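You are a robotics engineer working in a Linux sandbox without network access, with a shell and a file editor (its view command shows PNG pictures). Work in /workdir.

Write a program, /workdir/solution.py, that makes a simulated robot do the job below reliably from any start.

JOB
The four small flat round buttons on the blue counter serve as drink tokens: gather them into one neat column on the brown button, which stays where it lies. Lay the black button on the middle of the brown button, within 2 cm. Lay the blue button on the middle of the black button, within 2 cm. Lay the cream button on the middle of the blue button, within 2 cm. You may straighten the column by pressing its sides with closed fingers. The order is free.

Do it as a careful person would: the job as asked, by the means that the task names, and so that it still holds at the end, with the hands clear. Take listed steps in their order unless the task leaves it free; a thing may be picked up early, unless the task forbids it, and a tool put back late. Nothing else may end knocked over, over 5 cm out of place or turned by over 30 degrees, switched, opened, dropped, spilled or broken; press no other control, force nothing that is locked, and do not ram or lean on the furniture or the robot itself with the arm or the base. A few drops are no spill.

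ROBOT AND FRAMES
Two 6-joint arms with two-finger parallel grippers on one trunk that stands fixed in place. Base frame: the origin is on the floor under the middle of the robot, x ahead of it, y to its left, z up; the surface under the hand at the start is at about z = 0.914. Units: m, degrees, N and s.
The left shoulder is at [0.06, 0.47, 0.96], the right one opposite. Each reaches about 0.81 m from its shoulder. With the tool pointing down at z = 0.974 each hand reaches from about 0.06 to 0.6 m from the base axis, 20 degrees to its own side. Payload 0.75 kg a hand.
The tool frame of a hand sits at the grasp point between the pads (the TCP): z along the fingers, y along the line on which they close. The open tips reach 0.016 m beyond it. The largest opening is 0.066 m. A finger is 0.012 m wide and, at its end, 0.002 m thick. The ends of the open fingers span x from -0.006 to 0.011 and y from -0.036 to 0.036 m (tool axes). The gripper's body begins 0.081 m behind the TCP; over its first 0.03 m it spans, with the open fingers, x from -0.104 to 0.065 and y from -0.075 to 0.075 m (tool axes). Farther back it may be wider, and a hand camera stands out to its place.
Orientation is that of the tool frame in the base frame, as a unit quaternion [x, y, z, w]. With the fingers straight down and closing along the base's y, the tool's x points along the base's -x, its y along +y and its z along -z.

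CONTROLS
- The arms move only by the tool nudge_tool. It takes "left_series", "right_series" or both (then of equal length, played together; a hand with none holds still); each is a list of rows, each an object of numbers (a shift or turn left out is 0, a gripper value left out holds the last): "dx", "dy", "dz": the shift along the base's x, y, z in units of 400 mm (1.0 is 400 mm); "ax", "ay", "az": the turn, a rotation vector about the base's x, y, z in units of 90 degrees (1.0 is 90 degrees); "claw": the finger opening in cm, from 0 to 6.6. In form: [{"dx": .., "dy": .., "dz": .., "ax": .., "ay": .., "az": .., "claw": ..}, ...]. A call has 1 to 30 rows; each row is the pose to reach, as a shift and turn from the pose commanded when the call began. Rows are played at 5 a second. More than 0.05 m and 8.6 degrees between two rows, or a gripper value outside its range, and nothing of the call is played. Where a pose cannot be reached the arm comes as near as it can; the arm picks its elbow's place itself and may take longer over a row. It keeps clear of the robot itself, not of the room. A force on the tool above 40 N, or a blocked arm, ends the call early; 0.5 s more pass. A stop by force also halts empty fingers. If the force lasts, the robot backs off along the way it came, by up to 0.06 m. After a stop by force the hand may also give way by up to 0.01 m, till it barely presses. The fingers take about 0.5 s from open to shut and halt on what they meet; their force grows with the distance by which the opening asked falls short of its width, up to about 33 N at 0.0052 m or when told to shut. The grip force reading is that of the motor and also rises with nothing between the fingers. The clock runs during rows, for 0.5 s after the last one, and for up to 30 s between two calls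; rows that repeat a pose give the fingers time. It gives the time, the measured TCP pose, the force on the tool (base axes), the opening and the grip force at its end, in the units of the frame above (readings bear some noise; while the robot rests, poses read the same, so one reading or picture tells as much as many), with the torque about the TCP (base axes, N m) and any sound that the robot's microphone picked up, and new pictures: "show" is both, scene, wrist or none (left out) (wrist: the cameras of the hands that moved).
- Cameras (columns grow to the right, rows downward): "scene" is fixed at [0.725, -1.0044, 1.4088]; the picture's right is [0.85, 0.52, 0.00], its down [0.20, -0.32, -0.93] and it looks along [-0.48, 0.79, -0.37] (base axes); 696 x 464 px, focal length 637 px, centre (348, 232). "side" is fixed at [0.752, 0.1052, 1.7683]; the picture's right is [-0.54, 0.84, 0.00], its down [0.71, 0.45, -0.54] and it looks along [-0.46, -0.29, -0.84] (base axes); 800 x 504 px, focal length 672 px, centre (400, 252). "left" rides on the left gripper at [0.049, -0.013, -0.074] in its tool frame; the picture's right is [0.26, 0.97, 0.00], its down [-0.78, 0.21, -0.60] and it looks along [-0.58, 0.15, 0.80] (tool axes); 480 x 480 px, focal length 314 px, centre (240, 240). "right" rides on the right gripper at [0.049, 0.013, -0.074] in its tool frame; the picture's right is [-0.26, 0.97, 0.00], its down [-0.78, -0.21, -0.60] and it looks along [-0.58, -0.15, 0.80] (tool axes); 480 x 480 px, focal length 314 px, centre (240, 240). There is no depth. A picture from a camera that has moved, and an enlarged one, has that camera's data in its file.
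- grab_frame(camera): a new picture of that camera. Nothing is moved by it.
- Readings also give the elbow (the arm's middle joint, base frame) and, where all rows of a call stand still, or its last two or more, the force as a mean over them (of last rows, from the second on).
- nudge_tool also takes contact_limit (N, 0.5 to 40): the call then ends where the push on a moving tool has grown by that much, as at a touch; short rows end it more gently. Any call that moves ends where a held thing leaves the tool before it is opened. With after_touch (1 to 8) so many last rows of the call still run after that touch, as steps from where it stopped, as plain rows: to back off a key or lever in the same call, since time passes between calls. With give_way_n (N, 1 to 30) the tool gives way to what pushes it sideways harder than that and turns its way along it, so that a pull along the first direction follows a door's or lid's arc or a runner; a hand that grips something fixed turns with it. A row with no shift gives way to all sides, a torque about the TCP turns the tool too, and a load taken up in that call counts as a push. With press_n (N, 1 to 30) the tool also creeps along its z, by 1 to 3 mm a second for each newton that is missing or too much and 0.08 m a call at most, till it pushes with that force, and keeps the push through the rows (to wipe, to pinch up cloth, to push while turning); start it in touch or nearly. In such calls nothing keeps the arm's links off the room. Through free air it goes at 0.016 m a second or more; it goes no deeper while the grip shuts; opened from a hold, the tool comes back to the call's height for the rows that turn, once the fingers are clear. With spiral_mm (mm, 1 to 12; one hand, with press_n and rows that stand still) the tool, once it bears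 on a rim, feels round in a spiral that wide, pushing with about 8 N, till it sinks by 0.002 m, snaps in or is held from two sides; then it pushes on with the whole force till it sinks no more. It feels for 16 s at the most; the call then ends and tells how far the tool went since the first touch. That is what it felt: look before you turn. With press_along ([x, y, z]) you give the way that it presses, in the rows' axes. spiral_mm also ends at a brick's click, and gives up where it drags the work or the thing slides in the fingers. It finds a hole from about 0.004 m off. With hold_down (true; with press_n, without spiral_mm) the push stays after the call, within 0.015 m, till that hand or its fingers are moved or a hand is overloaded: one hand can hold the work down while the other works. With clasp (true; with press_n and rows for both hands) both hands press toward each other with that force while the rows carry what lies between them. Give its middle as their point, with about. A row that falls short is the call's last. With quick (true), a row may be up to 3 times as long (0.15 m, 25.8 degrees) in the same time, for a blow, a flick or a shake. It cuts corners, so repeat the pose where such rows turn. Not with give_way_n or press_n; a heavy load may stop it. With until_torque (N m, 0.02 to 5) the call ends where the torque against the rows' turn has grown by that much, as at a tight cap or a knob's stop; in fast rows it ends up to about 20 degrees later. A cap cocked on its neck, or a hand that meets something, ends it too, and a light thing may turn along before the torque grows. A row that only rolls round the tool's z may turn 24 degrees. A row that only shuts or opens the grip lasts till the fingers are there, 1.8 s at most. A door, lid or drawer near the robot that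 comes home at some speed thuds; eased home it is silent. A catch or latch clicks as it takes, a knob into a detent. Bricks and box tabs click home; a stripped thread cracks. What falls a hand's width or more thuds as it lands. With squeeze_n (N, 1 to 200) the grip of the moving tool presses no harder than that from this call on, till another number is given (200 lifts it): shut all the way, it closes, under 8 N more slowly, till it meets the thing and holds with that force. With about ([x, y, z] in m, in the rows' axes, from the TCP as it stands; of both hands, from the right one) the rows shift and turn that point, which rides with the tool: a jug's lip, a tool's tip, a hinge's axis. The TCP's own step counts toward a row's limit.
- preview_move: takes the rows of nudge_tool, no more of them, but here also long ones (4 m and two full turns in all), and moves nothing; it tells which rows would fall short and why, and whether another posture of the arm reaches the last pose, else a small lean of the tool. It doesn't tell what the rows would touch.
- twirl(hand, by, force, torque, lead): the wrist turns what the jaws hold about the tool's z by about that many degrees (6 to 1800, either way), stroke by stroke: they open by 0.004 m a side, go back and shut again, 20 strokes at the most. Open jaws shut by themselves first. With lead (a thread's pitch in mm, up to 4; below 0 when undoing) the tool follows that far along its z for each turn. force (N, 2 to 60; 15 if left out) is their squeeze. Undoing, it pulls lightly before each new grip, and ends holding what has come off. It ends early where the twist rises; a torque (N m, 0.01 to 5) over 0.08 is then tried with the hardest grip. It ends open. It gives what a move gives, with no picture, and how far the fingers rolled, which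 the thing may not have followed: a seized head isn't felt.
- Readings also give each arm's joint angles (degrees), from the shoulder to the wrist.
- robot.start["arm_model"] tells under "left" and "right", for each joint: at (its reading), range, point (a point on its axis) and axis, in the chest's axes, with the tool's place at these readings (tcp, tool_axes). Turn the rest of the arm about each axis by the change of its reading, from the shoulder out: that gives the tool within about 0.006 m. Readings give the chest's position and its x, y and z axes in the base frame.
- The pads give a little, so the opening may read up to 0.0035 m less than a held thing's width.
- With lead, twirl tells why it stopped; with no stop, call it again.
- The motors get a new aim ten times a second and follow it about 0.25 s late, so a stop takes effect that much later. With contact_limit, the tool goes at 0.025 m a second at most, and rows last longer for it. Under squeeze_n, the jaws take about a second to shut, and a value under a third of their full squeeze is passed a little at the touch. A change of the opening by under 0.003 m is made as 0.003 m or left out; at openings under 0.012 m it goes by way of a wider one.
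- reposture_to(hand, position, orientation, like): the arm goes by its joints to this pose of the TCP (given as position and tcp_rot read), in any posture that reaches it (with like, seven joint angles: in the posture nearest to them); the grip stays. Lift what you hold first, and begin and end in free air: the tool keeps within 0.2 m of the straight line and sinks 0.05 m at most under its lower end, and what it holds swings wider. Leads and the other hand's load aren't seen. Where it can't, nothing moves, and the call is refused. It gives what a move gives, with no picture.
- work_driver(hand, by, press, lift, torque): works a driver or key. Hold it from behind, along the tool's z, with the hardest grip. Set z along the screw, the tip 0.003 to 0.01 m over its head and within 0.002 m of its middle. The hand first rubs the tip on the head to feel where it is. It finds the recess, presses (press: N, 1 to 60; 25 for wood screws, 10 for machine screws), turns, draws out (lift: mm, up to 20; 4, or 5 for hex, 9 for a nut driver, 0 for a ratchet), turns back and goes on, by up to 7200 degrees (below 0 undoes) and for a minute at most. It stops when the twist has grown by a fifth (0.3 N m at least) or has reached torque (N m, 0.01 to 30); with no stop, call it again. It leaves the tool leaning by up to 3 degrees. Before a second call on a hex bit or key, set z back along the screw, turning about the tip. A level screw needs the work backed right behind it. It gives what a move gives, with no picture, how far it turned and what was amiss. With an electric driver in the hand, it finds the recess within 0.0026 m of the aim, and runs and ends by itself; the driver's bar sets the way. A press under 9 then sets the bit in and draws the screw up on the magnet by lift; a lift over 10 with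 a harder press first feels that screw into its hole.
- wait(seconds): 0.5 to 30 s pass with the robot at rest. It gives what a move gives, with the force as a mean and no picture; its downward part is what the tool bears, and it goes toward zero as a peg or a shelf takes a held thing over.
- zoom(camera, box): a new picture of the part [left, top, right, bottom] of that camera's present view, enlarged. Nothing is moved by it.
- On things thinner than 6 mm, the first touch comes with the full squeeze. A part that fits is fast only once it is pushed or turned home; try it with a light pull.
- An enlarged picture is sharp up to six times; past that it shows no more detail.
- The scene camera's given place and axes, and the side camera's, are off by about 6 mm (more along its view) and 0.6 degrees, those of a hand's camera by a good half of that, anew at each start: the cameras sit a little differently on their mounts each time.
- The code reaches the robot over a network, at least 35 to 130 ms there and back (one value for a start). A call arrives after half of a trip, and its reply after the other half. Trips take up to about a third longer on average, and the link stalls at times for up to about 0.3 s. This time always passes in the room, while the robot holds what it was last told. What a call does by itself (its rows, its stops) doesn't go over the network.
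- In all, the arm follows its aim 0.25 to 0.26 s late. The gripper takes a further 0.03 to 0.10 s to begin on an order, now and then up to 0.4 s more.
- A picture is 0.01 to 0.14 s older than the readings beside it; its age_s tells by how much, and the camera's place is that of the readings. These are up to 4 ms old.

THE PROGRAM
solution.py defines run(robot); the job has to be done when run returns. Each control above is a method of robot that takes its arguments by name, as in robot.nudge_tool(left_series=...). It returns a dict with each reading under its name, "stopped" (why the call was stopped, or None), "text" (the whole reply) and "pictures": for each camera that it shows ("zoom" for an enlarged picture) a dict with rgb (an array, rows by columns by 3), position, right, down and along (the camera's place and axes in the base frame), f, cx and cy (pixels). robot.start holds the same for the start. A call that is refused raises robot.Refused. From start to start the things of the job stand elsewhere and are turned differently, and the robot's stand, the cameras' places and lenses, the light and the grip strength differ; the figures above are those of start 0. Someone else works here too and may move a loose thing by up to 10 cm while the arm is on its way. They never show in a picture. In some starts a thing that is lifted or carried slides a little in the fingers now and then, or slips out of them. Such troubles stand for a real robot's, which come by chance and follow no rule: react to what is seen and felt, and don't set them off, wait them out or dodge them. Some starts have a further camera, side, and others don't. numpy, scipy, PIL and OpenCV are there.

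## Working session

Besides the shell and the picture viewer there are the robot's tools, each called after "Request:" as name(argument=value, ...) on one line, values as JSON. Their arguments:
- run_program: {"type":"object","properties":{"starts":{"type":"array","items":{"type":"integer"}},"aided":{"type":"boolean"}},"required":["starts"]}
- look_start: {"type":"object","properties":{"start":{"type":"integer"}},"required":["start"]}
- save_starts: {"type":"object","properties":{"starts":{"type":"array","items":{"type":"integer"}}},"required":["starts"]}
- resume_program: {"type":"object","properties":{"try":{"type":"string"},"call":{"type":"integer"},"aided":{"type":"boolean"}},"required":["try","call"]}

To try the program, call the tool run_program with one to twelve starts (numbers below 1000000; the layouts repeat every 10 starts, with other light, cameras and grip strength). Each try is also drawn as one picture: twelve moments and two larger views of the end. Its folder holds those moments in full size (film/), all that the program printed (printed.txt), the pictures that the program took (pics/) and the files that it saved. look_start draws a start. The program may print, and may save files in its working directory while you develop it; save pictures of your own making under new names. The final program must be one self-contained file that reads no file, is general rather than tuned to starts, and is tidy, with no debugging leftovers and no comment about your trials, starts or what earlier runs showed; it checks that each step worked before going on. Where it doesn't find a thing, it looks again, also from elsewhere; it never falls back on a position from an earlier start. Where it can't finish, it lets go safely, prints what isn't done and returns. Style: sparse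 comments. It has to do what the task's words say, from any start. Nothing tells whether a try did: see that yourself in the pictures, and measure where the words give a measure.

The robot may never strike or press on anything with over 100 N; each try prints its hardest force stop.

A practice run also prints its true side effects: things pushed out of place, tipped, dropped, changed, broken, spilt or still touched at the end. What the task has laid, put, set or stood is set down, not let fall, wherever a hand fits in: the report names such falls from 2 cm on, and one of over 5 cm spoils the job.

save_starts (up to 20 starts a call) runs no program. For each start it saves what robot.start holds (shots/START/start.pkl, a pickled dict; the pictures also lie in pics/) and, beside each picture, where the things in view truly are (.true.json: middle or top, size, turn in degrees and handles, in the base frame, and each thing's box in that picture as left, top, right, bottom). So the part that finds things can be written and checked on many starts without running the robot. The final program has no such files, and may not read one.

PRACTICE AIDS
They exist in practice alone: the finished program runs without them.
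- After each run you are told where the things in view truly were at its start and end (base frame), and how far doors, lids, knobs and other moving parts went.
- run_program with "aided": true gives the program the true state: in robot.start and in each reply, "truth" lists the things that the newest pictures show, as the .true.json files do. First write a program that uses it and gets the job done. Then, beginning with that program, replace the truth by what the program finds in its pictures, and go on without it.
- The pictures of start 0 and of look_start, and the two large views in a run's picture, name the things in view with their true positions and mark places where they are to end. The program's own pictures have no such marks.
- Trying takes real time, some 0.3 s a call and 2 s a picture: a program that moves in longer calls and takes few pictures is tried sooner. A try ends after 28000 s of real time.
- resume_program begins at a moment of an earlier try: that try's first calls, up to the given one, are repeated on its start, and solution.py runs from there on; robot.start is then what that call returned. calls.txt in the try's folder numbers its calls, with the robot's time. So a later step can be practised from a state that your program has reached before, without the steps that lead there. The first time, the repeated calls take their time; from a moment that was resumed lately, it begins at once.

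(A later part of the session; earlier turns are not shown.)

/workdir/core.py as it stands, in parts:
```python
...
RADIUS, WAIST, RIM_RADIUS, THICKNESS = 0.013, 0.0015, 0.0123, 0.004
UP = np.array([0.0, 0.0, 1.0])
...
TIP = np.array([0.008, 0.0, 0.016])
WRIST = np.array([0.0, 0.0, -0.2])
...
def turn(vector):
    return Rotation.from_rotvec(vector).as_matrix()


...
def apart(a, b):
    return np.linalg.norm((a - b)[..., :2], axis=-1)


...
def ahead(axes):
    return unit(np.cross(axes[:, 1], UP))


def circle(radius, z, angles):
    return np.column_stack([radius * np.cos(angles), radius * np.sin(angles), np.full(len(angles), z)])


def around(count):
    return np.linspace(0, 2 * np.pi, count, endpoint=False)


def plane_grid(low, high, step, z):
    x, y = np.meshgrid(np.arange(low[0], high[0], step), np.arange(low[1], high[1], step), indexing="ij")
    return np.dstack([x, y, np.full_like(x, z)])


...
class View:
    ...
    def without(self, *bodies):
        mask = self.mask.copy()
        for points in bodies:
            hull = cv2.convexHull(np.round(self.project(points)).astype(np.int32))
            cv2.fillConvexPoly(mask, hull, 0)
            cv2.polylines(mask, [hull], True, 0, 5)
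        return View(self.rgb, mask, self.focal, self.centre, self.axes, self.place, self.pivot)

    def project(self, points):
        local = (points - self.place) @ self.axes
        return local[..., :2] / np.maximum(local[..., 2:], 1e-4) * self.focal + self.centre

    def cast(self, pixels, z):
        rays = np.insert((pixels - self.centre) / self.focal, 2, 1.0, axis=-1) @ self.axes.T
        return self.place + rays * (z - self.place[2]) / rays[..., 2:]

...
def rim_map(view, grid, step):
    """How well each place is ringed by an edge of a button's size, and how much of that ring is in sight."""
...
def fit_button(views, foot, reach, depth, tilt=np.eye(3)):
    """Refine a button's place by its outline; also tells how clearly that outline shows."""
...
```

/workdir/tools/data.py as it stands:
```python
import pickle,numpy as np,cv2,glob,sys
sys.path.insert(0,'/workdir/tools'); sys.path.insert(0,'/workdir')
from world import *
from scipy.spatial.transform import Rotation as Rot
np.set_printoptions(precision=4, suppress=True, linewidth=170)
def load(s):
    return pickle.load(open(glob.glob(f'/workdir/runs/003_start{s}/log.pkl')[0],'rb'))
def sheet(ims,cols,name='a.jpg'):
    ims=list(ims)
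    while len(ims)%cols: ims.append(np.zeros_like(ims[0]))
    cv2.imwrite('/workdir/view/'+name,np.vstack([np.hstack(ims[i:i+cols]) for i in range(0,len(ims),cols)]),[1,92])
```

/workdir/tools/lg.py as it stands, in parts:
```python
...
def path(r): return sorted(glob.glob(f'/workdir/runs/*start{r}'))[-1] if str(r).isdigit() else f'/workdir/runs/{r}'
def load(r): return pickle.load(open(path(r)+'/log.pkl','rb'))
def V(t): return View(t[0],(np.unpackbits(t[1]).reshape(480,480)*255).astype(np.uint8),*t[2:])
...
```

```bash
cd /workdir && python3 - <<'E'
import pickle,numpy as np
np.set_printoptions(suppress=True,linewidth=200,formatter={'float':lambda x:'%5.2f'%x})
D=pickle.load(open('/workdir/tools/jd.pkl','rb'))
rec=[d[2] for d in D if d[:2]==('36','left')][0]
for a,r in list(zip(rec,rec[1:]))[:62]:
    e=np.degrees(r['qc']-r['q']); dq=np.degrees(r['q']-a['q'])
    print('%3d'%r['i'],'G' if r['grip'] else ' ','%2d'%len(r['path']),'z%3.0f'%(r['z']*1000-914),'dq %6.1f %6.1f %6.1f'%tuple(dq[[1,2,4]]),'e',e[[0,1,2,4]],'q %3.0f %3.0f'%tuple(np.degrees(r['q'][[1,2]])))
E
```

```text
  2 G  4 z209 dq   -0.0    0.1   -0.0 e [ 0.76 -0.44  0.81 -0.93] q -31 107
  6    2 z207 dq   -1.9    1.8   -0.7 e [ 0.89 -0.13  0.59 -0.47] q -33 109
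  8    4 z207 dq    4.3   -2.9   -0.2 e [ 0.60  0.78 -0.01 -0.66] q -28 106
 10    4 z207 dq    7.4   -5.5   -1.5 e [ 0.05  1.11 -0.48 -0.34] q -21 100
 12    4 z206 dq    8.5   -7.5   -0.6 e [ 0.21  1.13 -0.88  0.10] q -12  93
 14    4 z208 dq    9.7  -10.6    1.0 e [ 0.12  0.67 -0.48  0.14] q  -3  82
 16    3 z206 dq   10.2  -12.5    2.2 e [ 0.10  0.34 -0.34  0.26] q   7  70
 18    3 z206 dq   11.7  -16.7    4.7 e [ 0.40  0.87 -1.53  0.96] q  19  53
 20   14 z210 dq  -48.8   53.0   -4.5 e [ 0.85 -0.74  0.87 -0.15] q -30 106
 21 G  4 z210 dq    0.0    0.0    0.1 e [ 0.95 -0.75  0.85 -0.22] q -30 106
 99   15 z108 dq   46.8  -29.6  -27.8 e [ 0.24  0.77 -1.19 -0.06] q  17  76
100 G  4 z108 dq    0.0   -0.1    0.1 e [ 0.27  0.73 -1.07 -0.12] q  17  76
102    4 z 74 dq    5.8   -2.4   -3.5 e [ 0.16  0.97 -1.72  0.22] q  23  74
104    2 z 64 dq    1.4   -0.4   -1.0 e [ 0.18  0.92 -1.76  0.29] q  24  73
105    3 z 49 dq    0.5    2.2   -3.3 e [ 0.20  0.60 -0.38 -0.25] q  25  76
106    2 z 39 dq   -0.1    1.9   -1.0 e [ 0.25  0.41 -0.99  0.24] q  25  78
108    3 z 56 dq    0.0   -3.8    5.3 e [ 0.22 -0.75 -1.93  0.84] q  25  74
109    2 z 74 dq    0.0   -3.3    3.3 e [ 0.21 -1.08 -1.25  0.49] q  25  70
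110    8 z103 dq   -8.8    8.3    2.6 e [ 0.16 -1.26 -0.86  1.25] q  16  79
112    4 z 84 dq    0.8    2.5   -4.9 e [-0.18  1.08 -1.19  0.61] q  17  81
113    2 z 63 dq    2.5   -0.1   -0.2 e [-0.21  1.16 -1.86  0.43] q  20  81
115    2 z 53 dq    0.3    1.7   -3.9 e [-0.09  1.17 -1.08  0.39] q  20  83
117    4 z 36 dq    0.5    2.4   -1.9 e [ 0.15  1.00 -0.87  0.26] q  20  85
119    3 z 28 dq    0.3    1.2   -1.4 e [ 0.19  1.07 -0.97  0.29] q  21  86
121    2 z 25 dq    0.1    0.5   -0.7 e [ 0.22  1.11 -1.05  0.35] q  21  87
122    2 z 23 dq    0.2    0.1   -0.3 e [ 0.25  1.02 -1.03  0.42] q  21  87
123 G  4 z 21 dq    0.2   -0.0    0.1 e [ 0.27  0.84 -1.00  0.33] q  21  87
124 G  4 z 21 dq   -0.0    0.1   -0.1 e [ 0.23  0.85 -1.08  0.38] q  21  87
125    4 z 53 dq   -0.5   -5.8    8.1 e [ 0.18 -1.05 -1.68  0.87] q  21  81
126    2 z 73 dq   -0.4   -3.4    3.7 e [ 0.17 -1.19 -1.36  0.70] q  20  78
127    8 z117 dq   -2.5   -3.9   -0.2 e [ 0.48 -0.13 -1.02  0.21] q  18  74
129    4 z 81 dq    4.4    0.1   -4.7 e [ 0.57  0.78 -0.71 -0.17] q  22  74
130    2 z 72 dq    0.8    0.4   -0.9 e [ 0.46  1.02 -0.99  0.43] q  23  74
132    3 z 46 dq    1.4    2.6   -2.9 e [ 0.09  0.92 -0.58 -0.32] q  24  77
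134    3 z 57 dq    0.1   -2.6    3.8 e [ 0.21 -0.11 -1.63  0.50] q  25  74
135    2 z 72 dq   -0.1   -2.7    2.8 e [ 0.26 -0.36 -1.37  0.39] q  24  72
136    8 z104 dq   -7.8    6.0    4.3 e [ 0.11 -1.33 -0.51  0.74] q  17  78
138    3 z 92 dq    0.2    2.5   -5.1 e [ 0.03  0.84 -0.37 -0.04] q  17  80
139    2 z 72 dq    2.1    0.4   -1.1 e [ 0.19  1.16 -1.02  0.49] q  19  81
141    3 z 49 dq    1.2    2.6   -3.4 e [ 0.21  1.28 -1.14  0.50] q  20  83
143    5 z 30 dq    1.5    1.4   -3.0 e [ 0.01  1.15 -1.10  0.58] q  22  85
145    3 z 22 dq    0.5    1.0   -1.5 e [-0.01  0.97 -1.02  0.67] q  22  86
147    2 z 20 dq    0.0    0.4   -0.4 e [-0.02  1.00 -0.88  0.51] q  22  86
148    2 z 18 dq   -0.0    0.4   -0.3 e [-0.04  1.10 -1.02  0.53] q  22  86
149 G  4 z 17 dq    0.0    0.0    0.0 e [ 0.01  1.06 -1.02  0.52] q  22  86
150    3 z 30 dq    0.1   -2.9    4.7 e [ 0.03 -0.64 -1.41  0.61] q  22  83
151    2 z 43 dq   -0.1   -2.5    2.9 e [ 0.03 -1.29 -1.14  0.58] q  22  81
152    9 z 70 dq   -0.1   -4.3   -3.1 e [ 0.53  0.59 -1.09  0.37] q  22  77
154    6 z 48 dq    1.8    0.8   -1.2 e [ 0.44  0.75 -0.75 -0.01] q  24  77
156    4 z 36 dq    0.5    1.6   -2.0 e [ 0.37  0.78 -0.65 -0.15] q  24  79
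158    3 z 31 dq    0.2    0.8   -1.0 e [ 0.33  0.92 -0.75 -0.13] q  25  80
160    2 z 28 dq    0.4    0.0   -0.4 e [ 0.33  0.88 -0.66 -0.18] q  25  80
161    2 z 25 dq    0.0    0.4   -0.4 e [ 0.36  0.86 -0.81 -0.01] q  25  80
162 G  4 z 25 dq   -0.0    0.1   -0.0 e [ 0.34  0.87 -0.87  0.04] q  25  80
163    4 z 50 dq    0.1   -5.6    7.8 e [ 0.32 -1.11 -1.50  0.31] q  25  75
164    3 z 72 dq   -0.0   -4.0    4.1 e [ 0.29 -1.51 -1.03  0.25] q  25  71
165    3 z113 dq   -6.1    2.2    1.0 e [ 0.31 -1.69 -0.21  0.12] q  19  73
167    4 z 94 dq    1.8    1.2   -4.3 e [ 0.30  0.62 -0.34 -0.27] q  21  74
168    3 z 73 dq    2.2    0.2   -0.6 e [ 0.30  1.01 -1.16  0.20] q  23  74
170    3 z 53 dq    0.7    2.7   -3.4 e [ 0.04  0.61 -0.45 -0.22] q  24  77
172    2 z 60 dq    0.1   -1.7    2.8 e [ 0.11 -0.12 -1.52  0.34] q  24  75
173    2 z 70 dq   -0.0   -2.1    2.3 e [ 0.09 -0.42 -1.44  0.30] q  24  73
```

```bash
cd /workdir && python3 - <<'E'
import sys,glob; sys.path.insert(0,'/workdir/tools')
from lg import *
R=[]
for d in sorted(glob.glob('/workdir/runs/005_start*')):
    L,_=load(d.split('/')[-1])
    for i,(n,a,o) in enumerate(L):
        if n=='nudge_tool':
            s='left' if 'left_series' in a else 'right'
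            w=np.array(o[s+'_position'])+Rotation.from_quat(o[s+'_tcp_rot']).apply(WRIST)
            R.append((np.linalg.norm(o[s+'_force']),np.linalg.norm(w-[.06,.47*(1 if s=='left' else -1),.96]),o[s+'_joint angles'][3],o[s+'_position'][2]-.914,int(d[-2:]),i))
R=np.array(R)
for lo in np.arange(.44,.62,.015):
    m=(R[:,1]>=lo)&(R[:,1]<lo+.015)
    if m.any(): print('%.3f n%d elbow %.0f F95 %.0f max %.0f'%(lo,m.sum(),R[m,2].mean(),np.percentile(R[m,0],95),R[m,0].max()))
print(R[np.argsort(-R[:,0])[:8]].round(3).tolist())
E
```

```text
0.440 n102 elbow 96 F95 18 max 20
0.455 n127 elbow 92 F95 19 max 20
0.470 n130 elbow 87 F95 19 max 22
0.485 n206 elbow 83 F95 20 max 22
0.500 n176 elbow 78 F95 21 max 23
0.515 n164 elbow 72 F95 23 max 25
0.530 n146 elbow 66 F95 25 max 27
0.545 n136 elbow 60 F95 28 max 31
0.560 n89 elbow 52 F95 33 max 36
0.575 n36 elbow 45 F95 35 max 36
0.605 n1 elbow 15 F95 11 max 11
[[36.248, 0.577, 46.8, 0.052, 39.0, 73.0], [35.747, 0.575, 48.0, 0.076, 39.0, 133.0], [35.29, 0.577, 46.9, 0.052, 39.0, 132.0], [35.175, 0.576, 47.1, 0.051, 39.0, 173.0], [34.526, 0.573, 49.2, 0.054, 39.0, 42.0], [33.672, 0.572, 49.6, 0.08, 39.0, 43.0], [33.635, 0.579, 45.5, 0.034, 35.0, 142.0], [33.269, 0.59, 37.5, 0.064, 35.0, 137.0]]
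```

```bash
cd /workdir
python3 - <<'E'
import sys,time; sys.path.insert(0,'/workdir/tools')
from lg import *
S,H=pickle.load(open('/workdir/tools/fits.pkl','rb'))
last=None; t0=time.time(); n=0
for h in H:
    new=last is None or h['run']!=last['run'] or h['i']-last['i']>8; last=h
    if not new: continue
    v=V(h['views'][0]); A=h['axes']; tip=v.pivot+A@TIP; fw=ahead(A); R=[]
    for tilt in(-16,-8,-4,0,4,8,16):
        T=turn(A[:,1]*np.radians(tilt))@h['tilt']; r=[]
        for a in(-4,0,4):
            r.append(fit_button([v],tip+fw*(a+1)/1000,.003,.003,T)); n+=1
        f,s=max(r,key=lambda x:x[1]); R.append((s,tilt,(f-tip)@fw*1000,(f-tip)@A[:,1]*1000,(f-tip)[2]*1000))
    f=h['out'][0]
    print(h['run'],h['i'],'w',h['w'],'old %.2f (%.1f %.1f %.1f)'%(h['out'][1],(f-tip)@fw*1000,(f-tip)@A[:,1]*1000,(f-tip)[2]*1000),'best %.2f t%d (%.1f %.1f %.1f)'%max(R),' '.join('%d'%(r[0]*100) for r in R))
print((time.time()-t0)/n)
E
```

```text
31 95 w 0.0229 old 0.98 (2.8 0.1 -0.7) best 0.97 t0 (2.8 0.1 -0.6) 46 62 74 97 76 55 21
31 147 w 0.0235 old 1.39 (2.2 0.6 -0.7) best 1.39 t0 (2.2 0.6 -0.7) 62 72 89 138 99 87 66
31 204 w 0.0241 old 1.38 (1.9 0.4 -0.2) best 1.38 t0 (1.8 0.4 -0.2) 49 63 99 137 88 72 60
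32 219 w 0.0232 old 1.10 (-1.1 -0.7 -1.2) best 1.12 t0 (-1.1 -0.8 -1.2) 55 72 81 111 74 55 27
32 304 w 0.0238 old 1.30 (3.1 0.4 0.4) best 1.30 t0 (3.2 0.4 0.3) 47 76 101 129 90 60 45
33 66 w 0.023 old 0.90 (3.8 -0.0 -1.2) best 0.90 t0 (3.8 0.0 -1.2) 53 62 72 90 78 51 20
33 122 w 0.023 old 0.65 (4.1 -0.2 -1.1) best 0.65 t0 (4.2 -0.2 -1.2) 28 44 53 64 57 35 33
33 172 w 0.023 old 0.78 (3.9 0.0 -0.8) best 0.77 t0 (4.0 -0.0 -0.8) 14 42 72 77 50 42 33
34 69 w 0.0243 old 1.03 (2.7 0.4 -1.3) best 1.03 t0 (2.5 0.4 -1.1) 40 57 73 102 67 57 24
34 143 w 0.023 old 0.96 (4.8 0.3 -0.5) best 0.97 t0 (4.9 0.3 -0.7) 44 59 93 97 70 64 57
34 191 w 0.023 old 1.19 (4.6 0.5 -0.8) best 1.20 t0 (4.4 0.4 -0.6) 46 71 115 119 99 77 48
35 95 w 0.023 old 0.56 (0.4 0.1 1.7) best 0.74 t4 (5.2 -0.7 -1.8) 31 41 50 55 74 57 37
35 159 w 0.023 old 0.77 (1.1 0.2 -0.7) best 1.03 t-4 (6.5 -0.4 -2.8) 41 59 102 77 66 38 30
35 212 w 0.0245 old 0.82 (1.9 -0.2 -0.4) best 0.82 t0 (1.8 -0.2 -0.3) 12 36 55 82 52 34 17
36 68 w 0.0228 old 1.21 (3.2 -0.5 -1.2) best 1.23 t0 (3.2 -0.5 -1.2) 34 63 89 122 79 41 26
36 153 w 0.0243 old 1.27 (3.2 -0.5 -1.4) best 1.27 t0 (3.2 -0.4 -1.4) 56 68 89 127 99 62 66
36 200 w 0.0228 old 1.36 (6.1 -0.2 -1.5) best 1.39 t0 (6.4 -0.2 -1.7) 49 62 101 139 75 97 54
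37 97 w 0.0243 old 1.28 (3.2 -0.3 -1.3) best 1.28 t0 (3.2 -0.3 -1.3) 51 72 90 128 106 76 57
37 154 w 0.023 old 0.25 (3.2 -1.7 -7.3) best 1.04 t0 (-4.8 -0.6 -0.6) 38 57 70 104 93 42 14
38 75 w 0.0227 old 0.49 (-1.4 -0.9 3.6) best 0.74 t0 (7.6 0.7 -2.2) 37 36 57 74 51 32 17
38 100 w 0.0227 old 0.50 (-0.7 -0.7 3.2) best 0.80 t0 (8.2 0.8 -2.4) 30 41 56 79 58 33 57
38 143 w 0.023 old 0.92 (3.4 0.5 -1.6) best 0.92 t0 (3.3 0.5 -1.5) 44 49 66 92 60 54 15
38 219 w 0.023 old 0.96 (1.4 0.4 -1.2) best 0.96 t0 (1.5 0.4 -1.3) 36 50 68 96 77 56 24
38 269 w 0.023 old 0.75 (5.2 0.8 -0.8) best 0.76 t0 (5.1 0.8 -0.7) 22 37 63 75 50 38 17
39 157 w 0.0228 old 1.18 (3.4 0.1 -0.4) best 1.20 t0 (3.5 0.1 -0.4) 58 70 93 120 94 89 41
39 212 w 0.0228 old 0.69 (1.5 1.0 1.0) best 0.72 t-4 (4.9 1.4 -0.8) 40 53 72 68 66 69 27
0.04354351824456519
```

```bash
cd /workdir && for s in 32 37 39; do grep found runs/005_start$s/trace.txt | tail -22 | grep -o "'\(black\|brown\)': ([0-9.]*,\[[-0-9.]*,[-0-9.]*" | sort | uniq | head -8 | tr '\n' ' '; echo; done; python3 - <<'E'
import sys,time; sys.path.insert(0,'/workdir/tools')
from lg import *
S,H=pickle.load(open('/workdir/tools/fits.pkl','rb'))
for s in S:
    vs=[V(t) for t in s['views']]; top=s['init']+THICKNESS*UP; r=[]
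    if s['out'][0][2]-s['ground']<.0025: continue
    for lv in range(4):
        f=vs[-1].cast(vs[-1].project(top),s['ground']+THICKNESS*(lv+1))-THICKNESS*UP
        r.append(fit_button(vs,f,.002,.0025))
    f=max(r,key=lambda x:x[1])[0]
    if f[2]-s['ground']<.0025: continue
    body=f+np.vstack([circle(RADIUS,z,around(16)) for z in(0,THICKNESS)])
    ms=[v.without(body) for v in vs]; out=[]
    for k in range(int(round((f[2]-s['ground'])/THICKNESS))):
        grid=plane_grid(f-.045,f+.045,.0008,f[2]-k*THICKNESS)
        t=sum(rim_map(v,grid,.0008) for v in ms); sc=t[...,0]/np.maximum(t[...,1],.7); d=apart(grid,f)
        sc[(d<.008)|(d>.024)]=0; i=np.unravel_index(sc.argmax(),sc.shape); out.append('%d@%d'%(sc[i]*100,d[i]*1000))
    print(s['run'],s['i'],*out,end='; ')
E
```

```text
'black': (0.33,[375.6,56.8 'black': (0.53,[387.6,61.0 'brown': (0.36,[400.0,57.5 'brown': (0.37,[400.0,57.5 'brown': (0.38,[380.0,47.5 'brown': (0.38,[382.5,47.5 'brown': (0.39,[381.3,47.5 'brown': (0.4,[380.0,47.5 


31 115 40@8; 31 127 37@8; 31 172 39@10 39@9; 31 184 37@11 36@9; 31 225 40@8 33@11 31@9; 32 239 27@8; 32 251 31@8; 32 284 30@8; 33 86 31@8; 33 97 33@8; 33 143 46@8 40@8; 33 152 48@8 39@8; 33 192 47@8 38@8 31@8; 34 87 46@8; 34 96 39@8; 34 122 39@8; 34 162 55@8 47@8; 34 171 52@8 45@8; 34 211 49@8 44@8 41@8; 35 119 31@8; 35 131 41@8; 35 181 54@9 38@8; 35 192 53@8 37@8; 35 238 53@9 49@8 30@8; 36 95 34@8; 36 107 36@9; 36 133 34@9; 36 171 36@8 31@9; 36 181 46@8 32@8; 36 222 48@8 36@9 29@8; 37 118 33@8; 37 130 30@8; 37 179 59@8 58@11; 38 162 38@8; 38 172 42@8; 38 200 44@8; 38 238 49@8 39@8; 38 249 42@8 36@8; 38 289 37@8 39@8 32@8; 39 176 41@8; 39 187 53@8; 39 240 54@9 56@9; 
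```

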